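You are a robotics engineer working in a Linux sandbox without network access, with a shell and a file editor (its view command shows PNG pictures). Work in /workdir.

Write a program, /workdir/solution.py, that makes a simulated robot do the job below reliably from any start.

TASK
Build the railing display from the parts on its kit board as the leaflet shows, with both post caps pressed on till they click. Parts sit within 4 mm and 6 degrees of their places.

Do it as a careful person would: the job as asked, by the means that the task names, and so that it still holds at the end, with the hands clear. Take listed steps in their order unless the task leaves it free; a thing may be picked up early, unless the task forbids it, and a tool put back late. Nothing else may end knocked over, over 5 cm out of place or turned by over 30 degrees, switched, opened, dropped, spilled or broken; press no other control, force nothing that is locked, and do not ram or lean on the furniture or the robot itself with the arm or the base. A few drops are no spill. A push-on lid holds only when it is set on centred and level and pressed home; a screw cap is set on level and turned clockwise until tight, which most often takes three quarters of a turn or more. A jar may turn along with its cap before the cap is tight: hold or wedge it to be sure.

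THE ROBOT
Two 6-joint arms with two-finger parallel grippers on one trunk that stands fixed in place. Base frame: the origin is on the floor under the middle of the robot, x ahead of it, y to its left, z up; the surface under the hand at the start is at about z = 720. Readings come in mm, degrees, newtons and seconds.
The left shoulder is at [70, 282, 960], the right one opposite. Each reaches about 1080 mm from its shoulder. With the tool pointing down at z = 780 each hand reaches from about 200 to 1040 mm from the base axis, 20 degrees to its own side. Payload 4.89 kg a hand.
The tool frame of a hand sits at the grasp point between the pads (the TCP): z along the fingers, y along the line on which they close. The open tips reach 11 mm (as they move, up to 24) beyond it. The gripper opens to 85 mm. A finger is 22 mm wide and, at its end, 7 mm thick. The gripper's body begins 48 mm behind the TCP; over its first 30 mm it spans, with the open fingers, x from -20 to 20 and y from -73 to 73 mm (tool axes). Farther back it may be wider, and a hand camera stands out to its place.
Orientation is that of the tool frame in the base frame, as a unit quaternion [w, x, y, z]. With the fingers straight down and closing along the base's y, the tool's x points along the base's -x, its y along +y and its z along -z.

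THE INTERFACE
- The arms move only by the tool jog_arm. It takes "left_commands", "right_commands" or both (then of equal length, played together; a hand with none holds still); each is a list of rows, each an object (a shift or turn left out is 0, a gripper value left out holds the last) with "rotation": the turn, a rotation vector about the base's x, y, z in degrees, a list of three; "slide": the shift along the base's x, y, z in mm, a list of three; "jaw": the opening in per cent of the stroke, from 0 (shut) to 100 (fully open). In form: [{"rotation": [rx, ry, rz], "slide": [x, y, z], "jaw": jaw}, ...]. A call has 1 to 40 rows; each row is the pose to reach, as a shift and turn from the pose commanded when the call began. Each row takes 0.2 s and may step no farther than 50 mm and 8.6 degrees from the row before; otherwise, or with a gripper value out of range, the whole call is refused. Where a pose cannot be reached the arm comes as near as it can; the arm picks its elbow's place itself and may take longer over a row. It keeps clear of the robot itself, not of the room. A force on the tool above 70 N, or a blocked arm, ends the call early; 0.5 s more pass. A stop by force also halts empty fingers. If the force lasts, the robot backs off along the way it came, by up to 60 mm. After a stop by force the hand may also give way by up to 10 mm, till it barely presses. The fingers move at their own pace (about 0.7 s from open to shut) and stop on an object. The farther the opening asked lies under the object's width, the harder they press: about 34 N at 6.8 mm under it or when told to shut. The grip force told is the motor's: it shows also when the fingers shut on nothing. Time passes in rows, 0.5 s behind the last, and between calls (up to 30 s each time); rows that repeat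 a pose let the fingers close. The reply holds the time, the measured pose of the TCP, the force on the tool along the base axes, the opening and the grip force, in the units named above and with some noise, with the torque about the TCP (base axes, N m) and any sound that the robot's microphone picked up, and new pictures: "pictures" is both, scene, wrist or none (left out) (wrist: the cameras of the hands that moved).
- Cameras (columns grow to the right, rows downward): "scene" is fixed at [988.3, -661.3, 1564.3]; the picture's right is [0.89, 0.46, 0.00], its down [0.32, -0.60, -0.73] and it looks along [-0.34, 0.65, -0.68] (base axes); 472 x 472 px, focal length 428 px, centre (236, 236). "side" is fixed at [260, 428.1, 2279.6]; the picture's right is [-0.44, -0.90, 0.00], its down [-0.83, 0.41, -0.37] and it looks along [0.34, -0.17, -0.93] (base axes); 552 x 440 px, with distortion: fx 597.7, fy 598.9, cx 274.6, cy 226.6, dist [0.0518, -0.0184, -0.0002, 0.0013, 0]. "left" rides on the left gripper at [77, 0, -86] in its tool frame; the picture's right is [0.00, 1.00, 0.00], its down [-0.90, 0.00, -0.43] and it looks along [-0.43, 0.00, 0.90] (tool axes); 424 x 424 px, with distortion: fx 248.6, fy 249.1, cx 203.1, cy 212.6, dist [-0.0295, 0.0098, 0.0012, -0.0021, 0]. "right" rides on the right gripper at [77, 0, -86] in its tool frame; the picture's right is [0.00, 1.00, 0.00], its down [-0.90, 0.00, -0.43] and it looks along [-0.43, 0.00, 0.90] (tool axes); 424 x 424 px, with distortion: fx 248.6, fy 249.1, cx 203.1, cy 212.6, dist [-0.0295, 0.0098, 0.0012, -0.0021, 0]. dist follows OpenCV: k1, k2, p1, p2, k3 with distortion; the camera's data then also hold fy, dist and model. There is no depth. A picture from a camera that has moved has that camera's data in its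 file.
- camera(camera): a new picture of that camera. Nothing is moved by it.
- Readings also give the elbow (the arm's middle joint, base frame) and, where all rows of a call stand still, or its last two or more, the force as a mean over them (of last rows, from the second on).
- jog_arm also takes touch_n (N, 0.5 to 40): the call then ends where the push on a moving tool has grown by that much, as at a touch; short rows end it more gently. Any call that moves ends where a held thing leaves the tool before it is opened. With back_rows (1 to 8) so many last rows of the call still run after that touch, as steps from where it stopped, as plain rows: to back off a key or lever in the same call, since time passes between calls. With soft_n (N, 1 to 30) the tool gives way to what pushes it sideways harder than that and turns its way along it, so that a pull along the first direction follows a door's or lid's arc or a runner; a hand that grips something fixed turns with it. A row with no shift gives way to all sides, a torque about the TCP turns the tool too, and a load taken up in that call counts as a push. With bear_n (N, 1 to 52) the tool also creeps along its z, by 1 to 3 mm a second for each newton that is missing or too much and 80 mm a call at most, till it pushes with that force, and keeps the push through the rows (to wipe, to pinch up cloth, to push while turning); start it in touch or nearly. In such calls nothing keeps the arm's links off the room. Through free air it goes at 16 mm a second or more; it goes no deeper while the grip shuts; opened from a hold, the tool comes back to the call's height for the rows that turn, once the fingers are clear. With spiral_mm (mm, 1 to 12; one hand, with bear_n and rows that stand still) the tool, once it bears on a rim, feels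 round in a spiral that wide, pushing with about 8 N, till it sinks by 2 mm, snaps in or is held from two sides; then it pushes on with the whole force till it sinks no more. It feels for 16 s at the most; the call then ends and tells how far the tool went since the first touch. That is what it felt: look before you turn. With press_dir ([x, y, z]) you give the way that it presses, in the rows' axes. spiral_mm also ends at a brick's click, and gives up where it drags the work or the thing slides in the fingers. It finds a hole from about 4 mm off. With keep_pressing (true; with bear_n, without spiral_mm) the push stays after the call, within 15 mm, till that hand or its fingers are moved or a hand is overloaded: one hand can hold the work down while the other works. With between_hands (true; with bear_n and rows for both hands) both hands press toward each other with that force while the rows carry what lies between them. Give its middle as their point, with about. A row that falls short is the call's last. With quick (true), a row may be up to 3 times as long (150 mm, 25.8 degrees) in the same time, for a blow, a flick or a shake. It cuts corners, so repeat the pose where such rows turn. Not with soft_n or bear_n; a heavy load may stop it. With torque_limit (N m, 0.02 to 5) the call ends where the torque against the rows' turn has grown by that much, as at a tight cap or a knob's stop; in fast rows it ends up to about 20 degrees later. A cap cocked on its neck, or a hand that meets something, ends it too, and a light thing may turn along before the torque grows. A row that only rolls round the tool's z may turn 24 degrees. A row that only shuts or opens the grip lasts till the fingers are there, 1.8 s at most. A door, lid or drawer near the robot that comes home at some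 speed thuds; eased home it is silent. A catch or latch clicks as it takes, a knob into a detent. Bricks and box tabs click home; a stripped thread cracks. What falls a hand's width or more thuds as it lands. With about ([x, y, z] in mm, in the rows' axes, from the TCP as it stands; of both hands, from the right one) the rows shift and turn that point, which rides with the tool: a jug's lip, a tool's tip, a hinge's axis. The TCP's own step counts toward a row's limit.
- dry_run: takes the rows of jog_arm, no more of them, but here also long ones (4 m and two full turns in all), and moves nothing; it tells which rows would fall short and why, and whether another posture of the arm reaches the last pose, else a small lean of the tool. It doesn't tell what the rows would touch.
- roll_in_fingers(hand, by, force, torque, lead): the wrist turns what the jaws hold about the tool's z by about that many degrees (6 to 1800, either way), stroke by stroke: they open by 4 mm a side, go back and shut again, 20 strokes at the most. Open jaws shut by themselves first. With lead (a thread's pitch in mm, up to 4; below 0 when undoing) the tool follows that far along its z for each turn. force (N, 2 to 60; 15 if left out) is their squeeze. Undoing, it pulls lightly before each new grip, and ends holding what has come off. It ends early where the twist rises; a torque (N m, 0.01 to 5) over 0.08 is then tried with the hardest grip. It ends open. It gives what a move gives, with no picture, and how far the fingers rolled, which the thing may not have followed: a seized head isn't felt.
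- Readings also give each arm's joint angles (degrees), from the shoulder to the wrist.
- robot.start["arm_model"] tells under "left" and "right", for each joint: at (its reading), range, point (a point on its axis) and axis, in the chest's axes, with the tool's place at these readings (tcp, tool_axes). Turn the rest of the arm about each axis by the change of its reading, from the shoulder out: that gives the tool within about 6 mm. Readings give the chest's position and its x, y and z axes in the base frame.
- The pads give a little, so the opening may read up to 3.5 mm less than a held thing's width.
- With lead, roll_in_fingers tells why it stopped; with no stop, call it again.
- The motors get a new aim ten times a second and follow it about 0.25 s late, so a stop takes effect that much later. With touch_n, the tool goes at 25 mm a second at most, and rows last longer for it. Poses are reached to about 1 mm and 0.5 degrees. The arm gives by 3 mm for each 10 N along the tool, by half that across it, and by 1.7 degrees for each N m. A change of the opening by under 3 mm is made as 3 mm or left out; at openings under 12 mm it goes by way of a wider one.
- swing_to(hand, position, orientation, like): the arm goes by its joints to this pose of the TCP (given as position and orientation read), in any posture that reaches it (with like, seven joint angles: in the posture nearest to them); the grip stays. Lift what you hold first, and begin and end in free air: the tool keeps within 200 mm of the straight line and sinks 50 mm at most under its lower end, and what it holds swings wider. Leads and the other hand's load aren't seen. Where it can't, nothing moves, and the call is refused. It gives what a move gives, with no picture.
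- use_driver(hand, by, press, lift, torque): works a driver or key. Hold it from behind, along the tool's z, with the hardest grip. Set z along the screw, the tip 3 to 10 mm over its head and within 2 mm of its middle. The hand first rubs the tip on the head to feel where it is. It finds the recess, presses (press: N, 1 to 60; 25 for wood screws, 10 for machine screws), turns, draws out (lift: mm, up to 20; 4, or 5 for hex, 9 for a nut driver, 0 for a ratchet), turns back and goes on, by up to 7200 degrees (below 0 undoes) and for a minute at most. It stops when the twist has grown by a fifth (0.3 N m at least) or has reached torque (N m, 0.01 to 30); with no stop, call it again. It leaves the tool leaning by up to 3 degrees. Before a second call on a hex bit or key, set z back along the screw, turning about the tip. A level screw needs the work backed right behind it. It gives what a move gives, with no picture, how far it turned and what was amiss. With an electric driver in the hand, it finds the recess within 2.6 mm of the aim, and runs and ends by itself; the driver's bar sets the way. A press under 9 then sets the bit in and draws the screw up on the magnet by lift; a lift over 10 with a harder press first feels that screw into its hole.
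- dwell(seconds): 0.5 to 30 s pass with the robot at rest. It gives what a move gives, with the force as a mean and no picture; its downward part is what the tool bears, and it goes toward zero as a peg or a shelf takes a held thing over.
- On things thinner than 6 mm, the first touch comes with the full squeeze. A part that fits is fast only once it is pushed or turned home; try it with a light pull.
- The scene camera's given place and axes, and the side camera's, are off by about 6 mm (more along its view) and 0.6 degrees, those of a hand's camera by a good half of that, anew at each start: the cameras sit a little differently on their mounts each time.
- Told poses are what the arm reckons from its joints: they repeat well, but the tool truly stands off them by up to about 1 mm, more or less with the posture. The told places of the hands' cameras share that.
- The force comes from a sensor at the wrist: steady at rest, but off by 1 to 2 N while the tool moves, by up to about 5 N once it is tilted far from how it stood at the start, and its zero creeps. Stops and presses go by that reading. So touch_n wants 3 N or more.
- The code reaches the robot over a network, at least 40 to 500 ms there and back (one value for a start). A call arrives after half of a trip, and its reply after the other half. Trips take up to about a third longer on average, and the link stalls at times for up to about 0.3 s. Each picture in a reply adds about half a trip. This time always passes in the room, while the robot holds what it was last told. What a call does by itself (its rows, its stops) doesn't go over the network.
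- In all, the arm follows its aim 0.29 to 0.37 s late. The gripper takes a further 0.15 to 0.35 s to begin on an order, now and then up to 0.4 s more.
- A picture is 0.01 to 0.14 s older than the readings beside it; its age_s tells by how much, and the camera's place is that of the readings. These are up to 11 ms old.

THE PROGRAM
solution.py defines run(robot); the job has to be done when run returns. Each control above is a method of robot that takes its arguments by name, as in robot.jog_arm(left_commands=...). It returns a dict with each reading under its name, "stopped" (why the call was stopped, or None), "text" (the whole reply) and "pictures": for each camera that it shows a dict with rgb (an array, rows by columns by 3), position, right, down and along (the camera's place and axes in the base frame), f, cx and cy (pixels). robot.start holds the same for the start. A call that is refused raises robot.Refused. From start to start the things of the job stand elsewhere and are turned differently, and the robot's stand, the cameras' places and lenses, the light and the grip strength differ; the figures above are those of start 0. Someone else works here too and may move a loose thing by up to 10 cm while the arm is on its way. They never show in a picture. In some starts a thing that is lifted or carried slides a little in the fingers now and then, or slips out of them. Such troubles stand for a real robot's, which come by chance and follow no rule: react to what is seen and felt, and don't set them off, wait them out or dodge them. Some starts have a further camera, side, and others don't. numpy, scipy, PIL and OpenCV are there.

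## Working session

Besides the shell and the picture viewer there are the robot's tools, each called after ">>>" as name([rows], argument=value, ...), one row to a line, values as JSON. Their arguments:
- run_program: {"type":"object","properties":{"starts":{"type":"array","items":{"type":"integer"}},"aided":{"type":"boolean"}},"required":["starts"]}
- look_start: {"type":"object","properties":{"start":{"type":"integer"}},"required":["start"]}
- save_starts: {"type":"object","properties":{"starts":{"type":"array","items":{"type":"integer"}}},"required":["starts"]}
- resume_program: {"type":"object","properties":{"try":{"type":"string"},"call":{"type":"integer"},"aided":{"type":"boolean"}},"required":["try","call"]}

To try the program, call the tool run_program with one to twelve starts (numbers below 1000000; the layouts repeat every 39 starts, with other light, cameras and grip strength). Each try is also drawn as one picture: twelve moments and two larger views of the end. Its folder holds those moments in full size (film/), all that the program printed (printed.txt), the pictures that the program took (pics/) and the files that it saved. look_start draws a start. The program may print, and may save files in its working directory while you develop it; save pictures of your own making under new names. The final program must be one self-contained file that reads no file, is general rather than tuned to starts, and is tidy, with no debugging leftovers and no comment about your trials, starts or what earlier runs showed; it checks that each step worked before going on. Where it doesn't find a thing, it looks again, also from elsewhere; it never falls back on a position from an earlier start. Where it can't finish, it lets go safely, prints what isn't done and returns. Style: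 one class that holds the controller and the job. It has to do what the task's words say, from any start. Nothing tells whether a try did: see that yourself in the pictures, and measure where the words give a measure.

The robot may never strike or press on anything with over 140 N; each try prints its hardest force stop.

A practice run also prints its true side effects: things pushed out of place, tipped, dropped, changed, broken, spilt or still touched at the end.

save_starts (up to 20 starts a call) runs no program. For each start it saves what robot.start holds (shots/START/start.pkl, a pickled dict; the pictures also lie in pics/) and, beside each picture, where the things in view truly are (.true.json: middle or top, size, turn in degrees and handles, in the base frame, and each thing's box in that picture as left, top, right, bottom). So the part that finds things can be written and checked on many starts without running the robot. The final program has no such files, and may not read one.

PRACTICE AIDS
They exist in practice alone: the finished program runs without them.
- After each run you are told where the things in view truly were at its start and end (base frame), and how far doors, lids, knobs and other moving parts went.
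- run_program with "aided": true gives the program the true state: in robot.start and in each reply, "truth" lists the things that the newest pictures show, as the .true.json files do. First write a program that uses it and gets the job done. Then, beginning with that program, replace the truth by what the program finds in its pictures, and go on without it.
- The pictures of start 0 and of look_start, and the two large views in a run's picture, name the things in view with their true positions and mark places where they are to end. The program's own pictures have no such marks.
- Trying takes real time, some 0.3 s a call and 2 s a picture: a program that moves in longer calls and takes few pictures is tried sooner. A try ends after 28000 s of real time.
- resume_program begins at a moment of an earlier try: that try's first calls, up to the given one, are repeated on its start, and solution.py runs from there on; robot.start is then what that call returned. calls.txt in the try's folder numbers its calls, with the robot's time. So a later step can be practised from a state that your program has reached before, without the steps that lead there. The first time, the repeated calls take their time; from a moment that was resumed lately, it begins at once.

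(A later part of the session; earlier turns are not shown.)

```bash
cd /workdir; ls; ls src dev runs; cat src/a_geometry.py
```

```text
dev
pics
runs
shots
solution.py
src
start0
tools.py
v
dev:
__pycache__
colstat.py
ctl.py
kin.py
m1.py
m2.py
m3.py
m4.py
meas.py
x1.pkl
x2.pkl

runs:
003_start0
004_start0
005_start0
006_start10
006_start2
006_start31
006_start37

src:
a_geometry.py
b_parts.py
c_vision.py
"""Builds the railing display from the parts on its kit board.

The hand cameras are calibrated on the kit itself and every part is found by fitting the
edges of its model to the pictures.  A planner picks the hand, the grasp and, where one
hand can't do it alone, a hand-over or a place to set the part down.  Each part is measured
again in the fingers, lowered by touch and then checked in a new picture.

Lengths are in mm and angles in degrees.  A pose is a 4 x 4 matrix.  "Site" axes have their
origin under the middle of the display's base, x away from the robot and y along the base.
"""
from itertools import product
from types import SimpleNamespace as Record

import cv2
import numpy as np
from scipy.spatial.transform import Rotation

# ---------------------------------------------------------------------------- poses

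DOWN = np.diag([-1.0, 1.0, -1.0])
UP = np.array([0.0, 0.0, 1.0])
norm = np.linalg.norm


def rot(axis, degrees):
    """Rotation matrices about the x, y or z axis."""
    angle = np.radians(np.asarray(degrees, float))
    i = "xyz".index(axis)
    j, k = (i + 1) % 3, (i + 2) % 3
    turn = np.zeros(angle.shape + (3, 3))
    turn[..., i, i] = 1
    turn[..., j, j] = turn[..., k, k] = np.cos(angle)
    turn[..., k, j] = np.sin(angle)
    turn[..., j, k] = -np.sin(angle)
    return turn


def pose(place=(0, 0, 0), turn=np.eye(3)):
    place, turn = np.asarray(place, float), np.asarray(turn, float)
    frame = np.zeros(np.broadcast_shapes(place.shape[:-1], turn.shape[:-2]) + (4, 4))
    frame[..., :3, :3], frame[..., :3, 3], frame[..., 3, 3] = turn, place, 1
    return frame


def inverse(frame):
    back = np.swapaxes(frame[..., :3, :3], -1, -2)
    return pose(-(back @ frame[..., :3, 3:])[..., 0], back)


def apply(frame, points):
    return np.asarray(points, float) @ frame[:3, :3].T + frame[:3, 3]


def unit(vectors):
    return vectors / (norm(vectors, axis=-1, keepdims=True) + 1e-12)


def nudge(frame, twist, pivot):
    """The pose after a turn about the pivot (twist[3:]) and a shift (twist[:3])."""
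    turn = Rotation.from_rotvec(twist[3:], degrees=True).as_matrix()
    return pose(pivot - turn @ pivot + twist[:3], turn) @ frame


def twist_between(start, end, point=(0, 0, 0)):
    """How a point that rides on a pose shifts, and how the pose turns, from start to end."""
    turn = Rotation.from_matrix(end[:3, :3] @ start[:3, :3].T).as_rotvec(degrees=True)
    return np.r_[apply(end, point) - apply(start, point), turn]


def straight(start, end, step):
    """Poses on the straight way to the end, at most step mm and 6 degrees apart."""
    twist = twist_between(start, end)
    count = int(max(norm(twist[:3]) / step, norm(twist[3:]) / 6)) + 1
    return np.array([nudge(start, twist * (i + 1) / count, start[:3, 3]) for i in range(count)])


def angle_between(a, b):
    return np.degrees(np.arccos(np.clip(np.sum(unit(a) * unit(b), -1), -1, 1)))


# ---------------------------------------------------------------------------- solids
# A solid is a box with rounded edges, kept as one row of 16 numbers:
# its axes (9), its middle (3), its half sizes (3) and the radius that is added all round.


def solid(middle, half, turn=np.eye(3), radius=0.0):
    middle, turn = np.asarray(middle, float), np.asarray(turn, float)
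    row = np.zeros(np.broadcast_shapes(middle.shape[:-1], turn.shape[:-2]) + (16,))
    row[..., :9] = turn.reshape(turn.shape[:-2] + (9,))
    row[..., 9:12], row[..., 12:15], row[..., 15] = middle, half, radius
    return row


def block(low, high):
    return solid(np.add(low, high) / 2, np.abs(np.subtract(high, low)) / 2)


def capsule(start, end, radius):
    axis = unit(end - start)
    side = unit(np.cross(axis, [0.31, 0.53, 0.79]))
    half = norm(end - start, axis=-1, keepdims=True) / 2 * UP
    return solid((start + end) / 2, half, np.stack([side, np.cross(axis, side), axis], -1), radius)


def unpack(solids):
    axes = solids[..., :9].reshape(solids.shape[:-1] + (3, 3))
    return axes, solids[..., 9:12], solids[..., 12:15], solids[..., 15]


def placed(frames, solids):
    """The solids moved to one pose, or to each of many."""
    axes, middle, half, radius = unpack(solids)
    turn = frames[..., None, :3, :3]
    middle = (turn @ middle[..., None])[..., 0] + frames[..., None, :3, 3]
    return solid(middle, half, turn @ axes, radius)


def separation(first, second):
    """Gaps between pairs of solids along their best separating axis; negative on overlap."""
    axes_a, middle_a, a, radius_a = unpack(first)
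    axes_b, middle_b, b, radius_b = unpack(second)
    turn = np.swapaxes(axes_a, 1, 2) @ axes_b
    size = np.abs(turn)
    shift = np.einsum("nij,ni->nj", axes_a, middle_b - middle_a)
    faces_a = np.abs(shift) - a - np.einsum("nij,nj->ni", size, b)
    faces_b = np.abs(np.einsum("nij,ni->nj", turn, shift)) - b - np.einsum("nij,ni->nj", size, a)
    i, j = [1, 2, 0], [2, 0, 1]
    across = (np.abs(shift[:, j, None] * turn[:, i] - shift[:, i, None] * turn[:, j])
              - a[:, i, None] * size[:, j] - a[:, j, None] * size[:, i]
              - b[:, None, i] * size[:, :, j] - b[:, None, j] * size[:, :, i])
    length = np.sqrt(np.maximum(1 - turn ** 2, 1e-9))
    edges = np.where(length > 0.03, across / length, -np.inf).max((1, 2))
    return np.maximum(np.maximum(faces_a.max(1), faces_b.max(1)), edges) - radius_a - radius_b


def bounds(solids):
    axes, middle, half, radius = unpack(solids)
    reach = (np.abs(axes) @ half[..., None])[..., 0] + radius[..., None]
    return middle - reach, middle + reach


def gaps(bodies, obstacles, limit=40.0):
    """For poses x solids: how far each solid is from the nearest obstacle, up to the limit."""
    flat = bodies.reshape(-1, 16)
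    result = np.full(len(flat), limit)
    if len(flat) and len(obstacles):
        (low, high), (their_low, their_high) = bounds(flat), bounds(obstacles)
        near = np.ones((len(flat), len(obstacles)), bool)
        for k in range(3):
            near &= low[:, None, k] < their_high[:, k] + limit
            near &= high[:, None, k] > their_low[:, k] - limit
        rows, columns = np.nonzero(near)
        for start in range(0, len(rows), 20000):
            i, j = rows[start:start + 20000], columns[start:start + 20000]
            np.minimum.at(result, i, separation(flat[i], obstacles[j]))
    return result.reshape(bodies.shape[:-1])


def hidden(points, eye, solids, inset=0.3):
    """Which points have a solid between them and the eye."""
    if not len(points):
        return np.zeros(0, bool)
    axes, middle, half, radius = unpack(solids)
    half = half + 0.9 * radius[:, None] - inset
    centre = points.mean(0)
    sight = capsule(eye, centre, norm(points - centre, axis=1).max())
    near = separation(np.broadcast_to(sight, solids.shape), solid(middle, half, axes)) < 0
    axes, middle, half = axes[near], middle[near], half[near, None]
    start = (points - middle[:, None]) @ axes
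    way = (eye - points) @ axes + 1e-9
    first, second = (-half - start) / way, (half - start) / way
    enter = np.maximum(np.minimum(first, second).max(2), 0)
    leave = np.minimum(np.maximum(first, second).min(2), 0.95)
    return (enter < leave).any(0)


# ---------------------------------------------------------------------------- the robot

HANDS = ("left", "right")
OTHER = {"left": "right", "right": "left"}
MIRROR = {"left": np.diag([1.0, -1.0, 1.0, 1.0]), "right": np.eye(4)}
SHOULDER = np.array([60.0, -420.0, 960.0])
UPPER_ARM, FOREARM, SIDE_STEP, WRIST, TOOL = 425.0, 392.0, 134.0, 100.0, 242.0
JOINT_LOW = np.array([-120.0, -50.0, 16.0, -55.0, 22.0, -170.0])
JOINT_HIGH = np.array([120.0, 100.0, 150.0, 260.0, 158.0, 170.0])
CAMERA_PLACE, CAMERA_SLANT = np.array([77.0, 0.0, -86.0]), 25.5
STROKE = 85.0


def arm_points(joints):
    """Shoulder, elbow, three wrist points and the tool's turn for the right arm's joints."""
    swing, lift, elbow, nod, tilt, roll = np.moveaxis(np.asarray(joints, float), -1, 0)
    plane, pitch = rot("z", swing), lift + elbow - nod
    shoulder = SHOULDER + 0 * plane[..., 0]
    middle = shoulder + UPPER_ARM * (plane @ rot("y", lift))[..., 2]
    first = middle + FOREARM * (plane @ rot("y", lift + elbow))[..., 2]
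    second = first + SIDE_STEP * plane[..., 1]
    wrist = plane @ rot("y", pitch)
    turn = wrist @ rot("x", 90 - tilt) @ DOWN @ rot("z", roll)
    return shoulder, middle, first, second, second + WRIST * wrist[..., 0], turn


def tool_pose(hand, joints):
    *_, wrist, turn = arm_points(joints)
    return MIRROR[hand] @ pose(wrist + TOOL * turn[..., 2], turn) @ MIRROR[hand]


def solve_arm(hand, tools):
    """Joint angles for tool poses, and by how many degrees they stay inside their limits."""
    tools = MIRROR[hand] @ tools @ MIRROR[hand]
    x, y, z = np.moveaxis(tools[..., :3, 3] - TOOL * tools[..., :3, 2] - SHOULDER, -1, 0)
    radius = np.maximum(np.hypot(x, y), SIDE_STEP)
    swing = np.arctan2(y, x) - np.arcsin(SIDE_STEP / radius)
    turn = rot("z", -np.degrees(swing)) @ tools[..., :3, :3] @ DOWN
    pitch = np.arctan2(turn[..., 0, 2], turn[..., 2, 2])
    tilt = np.arccos(np.clip(-turn[..., 1, 2], -1, 1))
    roll = -np.arctan2(turn[..., 1, 0], turn[..., 1, 1])
    out = np.sqrt(radius ** 2 - SIDE_STEP ** 2) - WRIST * np.cos(pitch)
    up = z + WRIST * np.sin(pitch)
    bend = (out ** 2 + up ** 2 - UPPER_ARM ** 2 - FOREARM ** 2) / (2 * UPPER_ARM * FOREARM)
    elbow = np.arccos(np.clip(bend, -1, 1))
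    lift = np.arctan2(out, up) - np.arctan2(FOREARM * np.sin(elbow), UPPER_ARM + FOREARM * np.cos(elbow))
    joints = np.degrees(np.stack([swing, lift, elbow, lift + elbow - pitch, tilt, roll], -1))
    return joints, joint_room(joints)


def joint_room(joints):
    return np.minimum(joints - JOINT_LOW, JOINT_HIGH - joints).min(-1)


def fingertip(opening):
    """How far the tips reach beyond the TCP: they swing forward as they close."""
    return np.sqrt(57.15 ** 2 - (opening / 2 - 5) ** 2) - 32.1


def gripper_solids(narrow, wide):
    """Two fingers that sweep between two openings, then their links, the palm and the camera."""
    tip, rear = fingertip(narrow), fingertip(wide)
    fingers, links = [], []
    for side in (1, -1):
        inner, outer = side * narrow / 2, side * wide / 2
        fingers.append(block((-11, inner, rear - 38), (11, outer + side * 13, tip)))
        for start, end, width, thickness in (
                ((side * 12.7, -76), (outer + side * 8, rear - 41), 19.5, 7),
                ((side * 61, -64 - wide / 4), (outer + side * 21, rear - 43), 14, 10)):
            along = np.r_[0, np.subtract(end, start)]
            links.append(solid(np.r_[0, np.add(start, end) / 2], (width, thickness, norm(along) / 2 + 4),
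                               rot("x", -np.degrees(np.arctan2(along[1], along[2])))))
    body = [block((-19, -42, -102), (19, 42, -48)), block((-56, -20, -120), (-30, 20, -81)),
            solid((82.5, 0, -98), (14, 15, 13), rot("y", -CAMERA_SLANT)),
            solid((55, 0, -115), (20, 6, 5), rot("y", -CAMERA_SLANT)),
            solid((0, 0, -200), (0, 0, 68), radius=41)]
    return np.array(fingers + links + body)


def link_solids(hand, joints):
    """Capsules round the wrist, the forearm and the upper arm."""
    shoulder, elbow, first, second, third, _ = (
        point * np.diag(MIRROR[hand])[:3] for point in arm_points(joints))
    side, ahead = unit(second - first), unit(third - second)
    return np.stack([capsule(second - 25 * ahead, third, 46), capsule(first - 25 * side, second, 50),
                     capsule(elbow, first, 52), capsule(shoulder + 138 * side, elbow + 138 * side, 68)], -2)
```

```bash
cd /workdir; cat src/b_parts.py
```

```text
from a_geometry import *  # BUILD


# ---------------------------------------------------------------------------- the kit


def ring(half_x, half_y, z, centre=(0, 0)):
    return np.array([(centre[0] + i * half_x, centre[1] + j * half_y, z)
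                     for i, j in ((1, -1), (1, 1), (-1, 1), (-1, -1))], float)


def circle(radius, z, centre=(0, 0), count=20):
    return rot("z", np.arange(count) * 360 / count)[:, :, 0] * radius + (*centre, z)


def loft(rings, colour, spacing=6.0):
    """Sample points on the edges of a surface that is stretched over rings.

    The first and the last ring only close the surface.  Each sample holds its place, its
    edge's direction, the ways across both faces that meet there, whether the edge shows
    only as an outline, and its colour.
    """
    samples = []
    count = len(rings[0])

    def edge(start, end, one, other, smooth):
        pieces = int(np.clip(round(norm(end - start) / spacing), 1, 24))
        for share in (np.arange(pieces) + 0.5) / pieces:
            samples.append(np.r_[start + share * (end - start), unit(end - start), one, other, smooth, colour])

    for k, i in product(range(1, len(rings) - 1), range(count)):
        here, above, below, j = rings[k], rings[k + 1], rings[k - 1], (i + 1) % count
        middle = here[i] + here[j]
        edge(here[i], here[j], (above[i] + above[j] - middle) / 2, (below[i] + below[j] - middle) / 2, False)
        if k < len(rings) - 2 and abs(above[i, 2] - here[i, 2]) > 3:
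            edge(above[i], here[i], here[j] - here[i], here[i - 1] - here[i], count > 4)
    return np.array(samples)


def stack(levels, colour, centre=(0, 0), outline=ring, spacing=6.0):
    """The edges of a closed body from its cross sections (half sizes, then height)."""
    rings = [outline(*level, centre) for level in levels]
    lid = [np.roll(rings[k], len(rings[k]) // 2, 0) for k in (0, -1)]
    return loft([lid[0], *rings, lid[1]], colour, spacing)


def tube(outer, inner, height, colour):
    rings = [ring(inner, inner, 0), ring(outer, outer, 0), ring(outer, outer, height), ring(inner, inner, height)]
    walls = [placed(pose(turn=rot("z", turn)), block((inner, -outer, 0), (outer, outer, height))[None])[0]
             for turn in (0, 90, 180, 270)]
    return loft(rings + rings[:2], colour), walls


def hole(radius, wall, z, depth, colour, centre=(0, 0)):
    return loft([circle(radius + wall, z, centre), circle(radius, z, centre), circle(radius, z - depth, centre)], colour)


def turns(count, flip_height=None):
    """Poses that map a body onto itself: turns about z and, if given a height, end over end."""
    spins = pose(turn=rot("z", np.arange(count) * 360 / count))
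    if flip_height is None:
        return spins
    return np.concatenate([spins, spins @ pose((0, 0, flip_height), rot("x", 180))])


def shape(name, colour, size, edges, solids, symmetry, shade=None, **more):
    """A model.  Its origin is under its middle; shade stands in for solids in sight tests."""
    edges = np.concatenate(edges)
    return Record(name=name, colour=colour, size=np.array(size, float), middle=np.array([0, 0, size[2] / 2]),
                  points=edges[:, :3], tangents=edges[:, 3:6], across=edges[:, 6:12].reshape(-1, 2, 3),
                  smooth=edges[:, 12] > 0, colours=edges[:, 13].astype(int), solids=np.array(solids),
                  shade=np.array(solids if shade is None else shade), symmetry=symmetry, **more)


WHITE, BLACK, CEDAR, SILVER, WALNUT, PINE = range(6)
PLATE, POST_TOP, POST_Y, HOLE_PITCH = 28.0, 138.0, 170.0, 47.0
BOARD_THICKNESS, BOARD_MIDDLE, BOARD_HALF = 11.0, np.array([-45.0, 0.0]), np.array([155.0, 500.0])
RACK_MIDDLE = np.array([-55.0, -370.0])
HOLES = HOLE_PITCH * np.arange(-2, 3)


def base_shape():
    edges = [stack([(70, 220, 0), (70, 220, PLATE)], WALNUT),
             stack([(4.9, PLATE), (4.9, PLATE + 10), (2.8, PLATE + 14)], SILVER, outline=circle)[::2]]
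    solids = [block((-70, -220, 0), (70, 220, PLATE)), block((-4, -4, PLATE), (4, 4, PLATE + 14))]
    shade = solids[:1]
    for y in (POST_Y, -POST_Y):
        edges.append(stack([(24.3, 24.3, PLATE), (24.3, 24.3, POST_TOP - 4), (20.3, 20.3, POST_TOP)], SILVER, (0, y)))
        solids.append(block((-24.3, y - 24.3, PLATE), (24.3, y + 24.3, POST_TOP)))
        shade.append(block((-24.3, y - 24.3, PLATE), (24.3, y + 24.3, POST_TOP - 4)))
    board = stack([(*BOARD_HALF, -BOARD_THICKNESS), (*BOARD_HALF, 0)], PINE, BOARD_MIDDLE)
    fixed = [block((*BOARD_MIDDLE - BOARD_HALF, -BOARD_THICKNESS), (*BOARD_MIDDLE + BOARD_HALF, 0)),
             block((*RACK_MIDDLE - (19, 118), 0), (*RACK_MIDDLE + (19, 118), 30))]
    return shape("base", WALNUT, (140, 440, PLATE), edges + [board], solids + fixed, turns(1), shade + fixed)


def collar_shape():
    edges, walls = tube(37, 29.7, 18, WHITE)
    return shape("collar", WHITE, (74, 74, 18), [edges], walls, turns(4))


def sleeve_shape():
    edges, walls = tube(28, 25, 220, WHITE)
    edges, brackets = [edges], []
    for z in (41, 171):
        for y, half, height in ((0, 15.8, 4), (17.8, 2, 18), (-17.8, 2, 18)):
            edges.append(stack([(9, half, z), (9, half, z + height)], BLACK, (37, y), spacing=4))
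            brackets.append(block((28, y - half, z), (46, y + half, z + height)))
    return shape("sleeve", WHITE, (56, 56, 220), edges, walls + brackets, turns(1))


def support_shape():
    rings = [circle(5.5, 0), circle(12, 0), circle(12, 45), circle(5.5, 45)]
    edges = loft(rings + rings[:2], WHITE, 4)
    edges = edges[(edges[:, 12] == 0) | (norm(edges[:, :2], axis=1) > 6)]
    return shape("support", WHITE, (24, 24, 45), [edges], [block((-11, -11, 0), (11, 11, 45))],
                 turns(24, 45), [block((-8, -8, 0), (8, 8, 45))])


def rail_shape(name, colour, height, through):
    edges = [stack([(140.5, 15, 0), (140.5, 15, height)], colour)]
    holes = np.concatenate([hole(8.6, 6, height, 20, colour, (x, 0)) for x in HOLES])
    edges.append(holes)
    if through:
        under = holes.copy()
        under[:, :12] *= np.tile([1, -1, -1], 4)
        under[:, 2] += height
        edges.append(under)
    return shape(name, colour, (281, 30, height), edges, [block((-140.5, -15, 0), (140.5, 15, height))], turns(2))


def baluster_shape():
    edges = stack([(7.2, 0), (8, 1), (8, 145), (7.2, 146)], BLACK, outline=circle)
    edges = edges[(edges[:, 12] > 0) | (np.abs(edges[:, 2] - 73) > 72.5)]
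    return shape("baluster", BLACK, (16, 16, 146), [edges], [block((-7.5, -7.5, 0), (7.5, 7.5, 146))],
                 turns(24, 146), [block((-5, -5, 0), (5, 5, 146))])


def hand_rail_shape():
    edges = [stack([(140.5, 24, 12), (140.5, 24, 25), (139.5, 23, 26)], CEDAR)]
    solids = [block((-140.5, -24, 12), (140.5, 24, 26))]
    for y in (19.9, -19.9):
        flange = stack([(119, 4.1, 0), (119, 4.1, 12)], CEDAR, (0, y))
        edges.append(flange[flange[:, 2] < 11.9])
        solids.append(block((-119, y - 4.1, 0), (119, y + 4.1, 12)))
    slab = edges[0]
    edges[0] = slab[(slab[:, 2] > 25.5) | ((slab[:, 2] < 24.5) & (np.abs(slab[:, 0]) > 119))]
    return shape("hand rail", CEDAR, (281, 48, 26), edges, solids, turns(2))


def cap_shape():
    edges = stack([(21, 21, 0), (24.4, 24.4, 4), (24.4, 24.4, 10), (30, 30, 10), (30, 30, 20.5), (16, 16, 34)],
                  BLACK, spacing=5)
    core = [block((-30, -30, 10), (30, 30, 20.5)), block((-24.4, -24.4, 4), (24.4, 24.4, 10))]
    return shape("cap", BLACK, (60, 60, 34), [edges], core + [block((-22, -22, 0), (22, 22, 34))], turns(4),
                 core + [block((-16, -16, 0), (16, 16, 34))])


def pad_shape(opening):
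    """The two finger pads in the tool's frame, which tie a hand's camera to its fingers."""
    tip = fingertip(opening)
    edges = [stack([(11, 3.3, tip - 37.5), (11, 3.3, tip)], BLACK, (0, side * (opening / 2 + 3.3)), spacing=2.5)
             for side in (1, -1)]
    return shape("pads", BLACK, (22, opening, 0), edges, gripper_solids(opening, opening)[:2], turns(1))


BASE, COLLAR, SLEEVE, SUPPORT = base_shape(), collar_shape(), sleeve_shape(), support_shape()
BOTTOM_RAIL, GUIDE_RAIL = rail_shape("bottom rail", WHITE, 30, False), rail_shape("guide rail", SILVER, 22, True)
BALUSTER, HAND_RAIL, CAP = baluster_shape(), hand_rail_shape(), cap_shape()
```

```bash
cd /workdir; cat src/c_vision.py
```

```text
from b_parts import *  # BUILD


# ---------------------------------------------------------------------------- pictures

TABLE_Z = 720.0
PINE_TINT = np.array([4.8, 0.23, 0.40])
OPPONENTS = np.array([[0.33, 0.34, 0.33], [0.8, 0.0, -0.8], [0.5, -1.0, 0.5]], np.float32)
COARSE_TO_FINE, FINE = (9, 6, 4, 3, 2, 2), (4, 3, 2, 2)
CELL, LAYER = 4.0, 6.0

# Standard deviations of a pose before it is fitted: three shifts, then three turns.
LOOSE = np.array([15, 15, 8, 12, 12, 12.0])
RESTING = np.array([10, 10, 0.3, 0.05, 0.05, 10.0])
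NEARLY = np.array([0.8, 0.8, 0.6, 0.1, 0.1, 0.2])
FIXED = np.array([0.1, 0.1, 0.1, 0.01, 0.01, 0.02])
ARM_ERROR = np.array([0.7, 0.7, 0.5, 0.06, 0.06, 0.06])
MOUNT_ERROR = np.array([4, 4, 4, 0.5, 0.5, 0.5])


def make_thing(model, frame):
    return Record(shape=model, pose=frame, holder=None, seated=False, support=0.0, tint=0.0, seen=0.0, views=[])


def make_view(picture, hand, mount, robot):
    """A picture with its camera, the mount's correction and the robot's solids at that time."""
    left, _, right = np.linalg.svd(np.array([picture["right"], picture["down"], picture["along"]]).T)
    rgb = picture["rgb"].astype(np.float32)
    logs = np.log(cv2.GaussianBlur(rgb, (0, 0), 0.9) + 2)
    return Record(
        hand=hand, mount=mount, robot=robot, told=pose(picture["position"], left @ right), drift=np.eye(4),
        focus=np.array([picture["f"], picture.get("fy", picture["f"])]),
        centre=np.array([picture["cx"], picture["cy"]]), lens=np.array(picture.get("dist", np.zeros(5))),
        size=np.array(rgb.shape[1::-1]), shades=cv2.GaussianBlur(255 * (rgb / 255) ** 0.8 @ OPPONENTS.T, (0, 0), 0.6),
        tints=np.dstack([logs[..., 1], logs[..., 0] - logs[..., 1], logs[..., 1] - logs[..., 2]]),
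        pine=PINE_TINT, classes=None)


def camera_pose(view, rides_along=False):
    frame = view.told @ view.mount.pose
    return frame if rides_along else view.drift @ frame


def project(view, camera, points):
    """Pixels of points, and whether they fall inside the picture."""
    local = (points - camera[:3, 3]) @ camera[:3, :3]
    depth = np.maximum(local[..., 2], 5)
    x, y = local[..., 0] / depth, local[..., 1] / depth
    square = np.minimum(x * x + y * y, 2.5)
    k1, k2, p1, p2, k3 = view.lens
    bulge = 1 + square * (k1 + square * (k2 + square * k3))
    pixels = np.stack([x * bulge + 2 * p1 * x * y + p2 * (square + 2 * x * x),
                       y * bulge + 2 * p2 * x * y + p1 * (square + 2 * y * y)], -1) * view.focus + view.centre
    return pixels, (depth > 20) & (pixels > 4).all(-1) & (pixels < view.size - 5).all(-1)


def sample(image, pixels, method=cv2.INTER_LINEAR):
    pixels = pixels.astype(np.float32)
    return cv2.remap(image, pixels[..., 0], pixels[..., 1], method, borderMode=cv2.BORDER_REPLICATE)


def balance(view, site, scenery, fallback):
    """Takes the kit board's colour in this picture as the reference for all other colours."""
    grid = np.array(list(product(np.linspace(-0.9, 0.9, 14), np.linspace(-0.97, 0.97, 40))))
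    points = apply(site, np.c_[BOARD_MIDDLE + BOARD_HALF * grid, np.ones(len(grid))])
    camera = camera_pose(view)
    pixels, inside = project(view, camera, points)
    inside[inside] = ~hidden(points[inside], camera[:3, 3], np.concatenate([scenery, view.robot]))
    view.pine, view.classes = fallback, None
    if inside.sum() >= 25:
        view.pine = np.median(sample(view.tints, pixels[None, inside])[0], 0)


def colour_classes(view):
    """How well each pixel goes with each of the kit's colours, from 0 to 1."""
    if view.classes is None:
        light, red, yellow = np.moveaxis((view.tints - view.pine).astype(np.float32), -1, 0)

        def ramp(value, no, yes):
            return np.clip((value - no) / (yes - no), 0, 1)

        grey = ramp(red, 0.2, 0.1) * ramp(light, -1.2, -0.8)
        view.classes = [
            grey * ramp(yellow + 0.45 * red, -0.05, -0.17),
            ramp(light, -0.6, -1.0) * ramp(red - 0.3 * yellow, 0.38, 0.22),
            ramp(red + yellow, 0.35, 0.55) * ramp(red, 0.15, 0.28) * ramp(yellow, 0.0, 0.12),
            grey * ramp(yellow + 0.45 * red, -0.02, -0.12),
            ramp(red, 0.0, 0.1) * ramp(red, 0.42, 0.3) * ramp(yellow, -0.2, -0.08) * ramp(yellow, 0.35, 0.22)
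            * ramp(light, -0.1, -0.3) * ramp(light, -1.3, -1.0),
            ramp(np.hypot(red, yellow), 0.22, 0.1) * ramp(light, -0.8, -0.4)]
    return view.classes


def class_at(view, colours, pixels):
    """For rows of pixels, how well each row goes with the colour that is expected of it."""
    values = np.zeros(pixels.shape[:2], np.float32)
    for colour in np.unique(colours):
        values[colours == colour] = sample(colour_classes(view)[colour], pixels[colours == colour])
    return values


# ---------------------------------------------------------------------------- fitting models


def rides_with(thing, view):
    return thing.holder is not None and thing.holder == view.hand


def visible_edges(view, thing, scenery):
    """The edge samples of a thing that this view shows, with their weights and outward sides."""
    model, camera = thing.shape, camera_pose(view, rides_with(thing, view))
    local = inverse(thing.pose) @ camera
    pixels, shown = project(view, local, model.points)
    sight = local[:3, 3] - model.points
    distance = norm(sight, axis=1)
    normal = unit(np.cross(sight, model.tangents))
    widths = np.einsum("nij,nj->ni", model.across, normal) * (1, -1) * (view.focus[0] / distance)[:, None]
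    facing = widths > 0
    outline = facing[:, 0] != facing[:, 1]
    shown &= np.where(model.smooth, outline, facing.any(1))
    shown &= np.abs(np.sum(sight * model.tangents, 1)) < 0.96 * distance
    index = np.nonzero(shown)[0]
    solids = np.concatenate([placed(thing.pose, model.shade), scenery, view.robot])
    index = index[~hidden(apply(thing.pose, model.points[index]), camera[:3, 3], solids)]
    narrowest = np.where(facing, widths, np.inf).min(1)
    weight = np.where(model.smooth, 1.0, np.clip(narrowest / 3, 0.15, 1)) * np.where(outline, 1.0, 0.6)
    inward = np.where(facing[:, :1], normal, -normal)
    return Record(index=index, weight=weight[index], outline=outline[index], inward=inward[index])


def match_edges(view, thing, edges, reach):
    """Looks across each model edge for the picture's edge, up to reach pixels away."""
    model = thing.shape
    local = inverse(thing.pose) @ camera_pose(view, rides_with(thing, view))
    points = model.points[edges.index]
    pixels = project(view, local, points)[0]
    along = unit(project(view, local, points + 0.3 * model.tangents[edges.index])[0] - pixels)
    normal = along[:, ::-1] * (1, -1)
    normal *= np.sign(np.sum(normal * (project(view, local, points + 0.3 * edges.inward)[0] - pixels), 1))[:, None]
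    steps = np.arange(-2 * reach - 4, 2 * reach + 5) / 2
    line = pixels[:, None] + normal[:, None] * steps[:, None]
    profile = sum(sample(view.shades, line + k * along[:, None], cv2.INTER_CUBIC) for k in (-1.5, 0, 1.5)) / 3
    slope = norm(profile[:, 4:-2] - profile[:, 2:-4], axis=2)
    tint = class_at(view, model.colours[edges.index], line)
    inner, outer = tint[:, 8:], tint[:, :-8]
    likely = 0.5 + inner * np.where(edges.outline[:, None], 1.3 - outer, 0.5)
    middle, steps = slope[:, 1:-1], steps[4:-4]
    peak = (middle >= slope[:, :-2]) & (middle > slope[:, 2:]) & (middle > 2)
    merit = peak * np.sqrt(np.minimum(middle, 30)) * likely * np.exp(-0.5 * (steps / (0.6 * reach)) ** 2)
    rows, best = np.arange(len(points)), merit.argmax(1)
    before, top, after = slope[rows, best], slope[rows, best + 1], slope[rows, best + 2]
    offset = steps[best] + np.clip(0.25 * (before - after) / np.minimum(before - 2 * top + after, -1e-6), -0.3, 0.3)
    strength = np.where(peak[rows, best], np.minimum(top / 9, 1), 0)
    return Record(points=points, normal=normal, target=pixels + normal * offset[:, None], offset=offset,
                  weight=edges.weight * strength, tint=inner[:, 2 * reach])


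def edge_equations(view, thing, match):
    """Misses in pixels, the points, and how each miss changes as its point moves."""
    camera = camera_pose(view, rides_with(thing, view))
    points = apply(thing.pose, match.points)
    local = (points - camera[:3, 3]) @ camera[:3, :3]
    pull = match.normal * view.focus / local[:, 2:]
    pull = np.c_[pull, -np.sum(pull * local[:, :2], 1) / local[:, 2]] @ camera[:3, :3].T
    return np.sum((project(view, camera, points)[0] - match.target) * match.normal, 1), points, pull


def unknown(owner, field, sigma, pivot, axes=np.eye(3)):
    """A pose to be fitted, with how far it may be from its present value along the given axes."""
    start = getattr(owner, field)
    scale = np.kron(np.eye(2), axes.T) / sigma[:, None]
    return Record(owner=owner, field=field, start=start, pivot=np.asarray(pivot, float), belief=scale.T @ scale)


def free_pose(thing, sigma):
    return unknown(thing, "pose", sigma, thing.shape.middle)


def fit(views, things, unknowns, others, reaches=COARSE_TO_FINE):
    """Adjusts poses of things, drifts of views and camera mounts till models and pictures agree.

    The other things only hide what is behind them.  Leaves on each thing how well it fits.
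    """
    slot = {id(item.owner): 6 * i for i, item in enumerate(unknowns)}
    pairs = []
    for level, reach in enumerate(reaches):
        if level in (0, len(reaches) - 3):
            pairs = edge_pairs(views, things, others)
        matches = [match_edges(view, thing, edges, reach) for view, thing, edges in pairs]
        for _ in range(2):
            matrix, vector = np.zeros((6 * len(unknowns),) * 2), np.zeros(6 * len(unknowns))
            pivots = [apply(getattr(item.owner, item.field), item.pivot) for item in unknowns]
            for i, item in enumerate(unknowns):
                part = slice(6 * i, 6 * i + 6)
                matrix[part, part] = item.belief
                vector[part] = item.belief @ twist_between(item.start, getattr(item.owner, item.field), item.pivot)
            for (view, thing, _), match in zip(pairs, matches):
                miss, points, pull = edge_equations(view, thing, match)
                told = view.told if rides_with(thing, view) else view.drift @ view.told
                movers = [(thing, points, pull), (view.mount, apply(inverse(told), points), -pull @ told[:3, :3])]
                if not rides_with(thing, view):
                    movers.append((view, points, -pull))
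                columns, slopes = [], []
                for owner, where, way in movers:
                    if id(owner) in slot:
                        first = slot[id(owner)]
                        columns += range(first, first + 6)
                        slopes += [way, np.radians(np.cross(where - pivots[first // 6], way))]
                if columns:
                    slopes = np.hstack(slopes)
                    weighted = slopes.T * (match.weight / (1 + (miss / (0.22 * reach)) ** 2))
                    matrix[np.ix_(columns, columns)] += weighted @ slopes
                    vector[columns] += weighted @ miss
            step = -np.linalg.solve(matrix, vector).reshape(-1, 6)
            for item, twist, pivot in zip(unknowns, step, pivots):
                setattr(item.owner, item.field, nudge(getattr(item.owner, item.field), twist, pivot))
    judge(pairs, things)


def solids_of(things, field="solids"):
    return np.concatenate([np.zeros((0, 16))] + [placed(thing.pose, getattr(thing.shape, field)) for thing in things])


def edge_pairs(views, things, others):
    pairs = []
    for thing in things:
        scenery = solids_of([other for other in [*things, *others] if other is not thing], "shade")
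        for view in thing.views if thing.shape.name == "pads" else views:
            edges = visible_edges(view, thing, scenery)
            if len(edges.index) >= 6:
                pairs.append((view, thing, edges))
    return pairs


def judge(pairs, things, slack=0.8):
    """Notes on each thing how much of it was seen, and how well edges and colours bear it out."""
    for thing in things:
        totals = np.zeros(3)
        for view, owner, edges in pairs:
            if owner is thing:
                match = match_edges(view, thing, edges, max(2, int(2 * slack)))
                totals += (edges.weight.sum(), match.weight @ np.exp(-0.5 * (match.offset / slack) ** 2),
                           edges.weight @ match.tint)
        thing.seen, (thing.support, thing.tint) = totals[0], totals[1:] / (totals[0] + 5)


def merit(thing):
    return thing.support * min(1.0, 0.4 + thing.tint)


# ---------------------------------------------------------------------------- coarse search


def colour_volume(views, frame, low, high, colour):
    """Gives a function from a layer's number to the map of how surely a colour fills its cells."""
    xs, ys = np.arange(low[0], high[0], CELL), np.arange(low[1], high[1], CELL)
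    grid = np.stack([*np.meshgrid(xs, ys, indexing="ij"), np.zeros((len(xs), len(ys)))], -1)
    images = []
    for view in views:
        camera = camera_pose(view)
        pixels = np.stack(np.meshgrid(*(np.arange(3, size, 6) for size in view.size)), -1)
        rays = np.dstack([(pixels - view.centre) / view.focus, np.ones(pixels.shape[:2])]) @ camera[:3, :3].T
        lengths = (camera[2, 3] - TABLE_Z) / np.maximum(-rays[..., 2:], 0.3)
        covered = hidden((camera[:3, 3] + rays * lengths).reshape(-1, 3), camera[:3, 3], view.robot, -2)
        clear = cv2.erode((~covered).reshape(pixels.shape[:2]).astype(np.float32), np.ones((3, 3)))
        clear = cv2.resize(clear, tuple(view.size), interpolation=cv2.INTER_NEAREST)
        images.append(np.dstack([colour_classes(view)[colour] * clear, clear]))
    layers = {}

    def layer(number):
        if number not in layers:
            total = np.zeros(grid.shape[:2] + (2,), np.float32)
            for view, image in zip(views, images):
                pixels, inside = project(view, inverse(frame) @ camera_pose(view), grid + number * LAYER * UP)
                total += sample(image, pixels) * inside[..., None]
            layers[number] = total[..., 0] / (total[..., 1] + 0.4)
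        return layers[number]

    return layer, grid


def body_points(model, count=90):
    """Points spread over a model's skin, in its main colour."""
    own = model.colours == model.colour
    ways = model.across[own]
    depth = np.minimum(norm(ways, axis=2, keepdims=True) / 2, 12)
    points = (model.points[own, None] + unit(ways) * depth).reshape(-1, 3)
    return points[np.random.default_rng(0).permutation(len(points))[:count]]


def surrounding_points(points, count=70):
    """Points a little outside the footprint of a body, at the height of the nearest part of it."""
    low, high = points.min(0) - 12, points.max(0) + 12
    around = np.stack(np.meshgrid(np.arange(low[0], high[0], CELL), np.arange(low[1], high[1], CELL)), -1).reshape(-1, 2)
    distance = norm(around[:, None] - points[:, :2], axis=2)
    keep = np.nonzero(np.abs(distance.min(1) - 10) < 2)[0]
    keep = keep[np.random.default_rng(0).permutation(len(keep))[:count]]
    return np.c_[around[keep], points[distance[keep].argmin(1), 2]]


def coarse_search(volume, frame, model, stances, count):
    """The likeliest poses of a model; stances are poses about the frame's origin, to be slid about."""
    layer, grid = volume
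    body = body_points(model)
    outline = model.points[model.colours == model.colour][::2]
    pad, shape_xy = 64, grid.shape[:2]
    padded, best, which = {}, np.zeros(shape_xy, np.float32), np.zeros(shape_xy, int)
    for number, stance in enumerate(stances):
        score = np.zeros(shape_xy, np.float32)
        for points, gain in ((apply(stance, body), 1.0), (surrounding_points(apply(stance, outline)), -0.7)):
            total = np.zeros(shape_xy, np.float32)
            for i, j, k in np.round(points / (CELL, CELL, LAYER)).astype(int):
                if k not in padded:
                    padded[k] = np.pad(layer(k), pad)
                total += padded[k][pad + i:pad + i + shape_xy[0], pad + j:pad + j + shape_xy[1]]
            score += total * (gain / len(points))
        which[score > best] = number
        best = np.maximum(best, score)
    found = []
    while len(found) < count and best.max() > 0.1:
        cell = np.unravel_index(best.argmax(), shape_xy)
        found.append((best[cell], frame @ pose(grid[cell]) @ stances[which[cell]]))
        best[norm(grid - grid[cell], axis=2) < max(0.5 * model.size.min(), 20)] = 0
    return found
```

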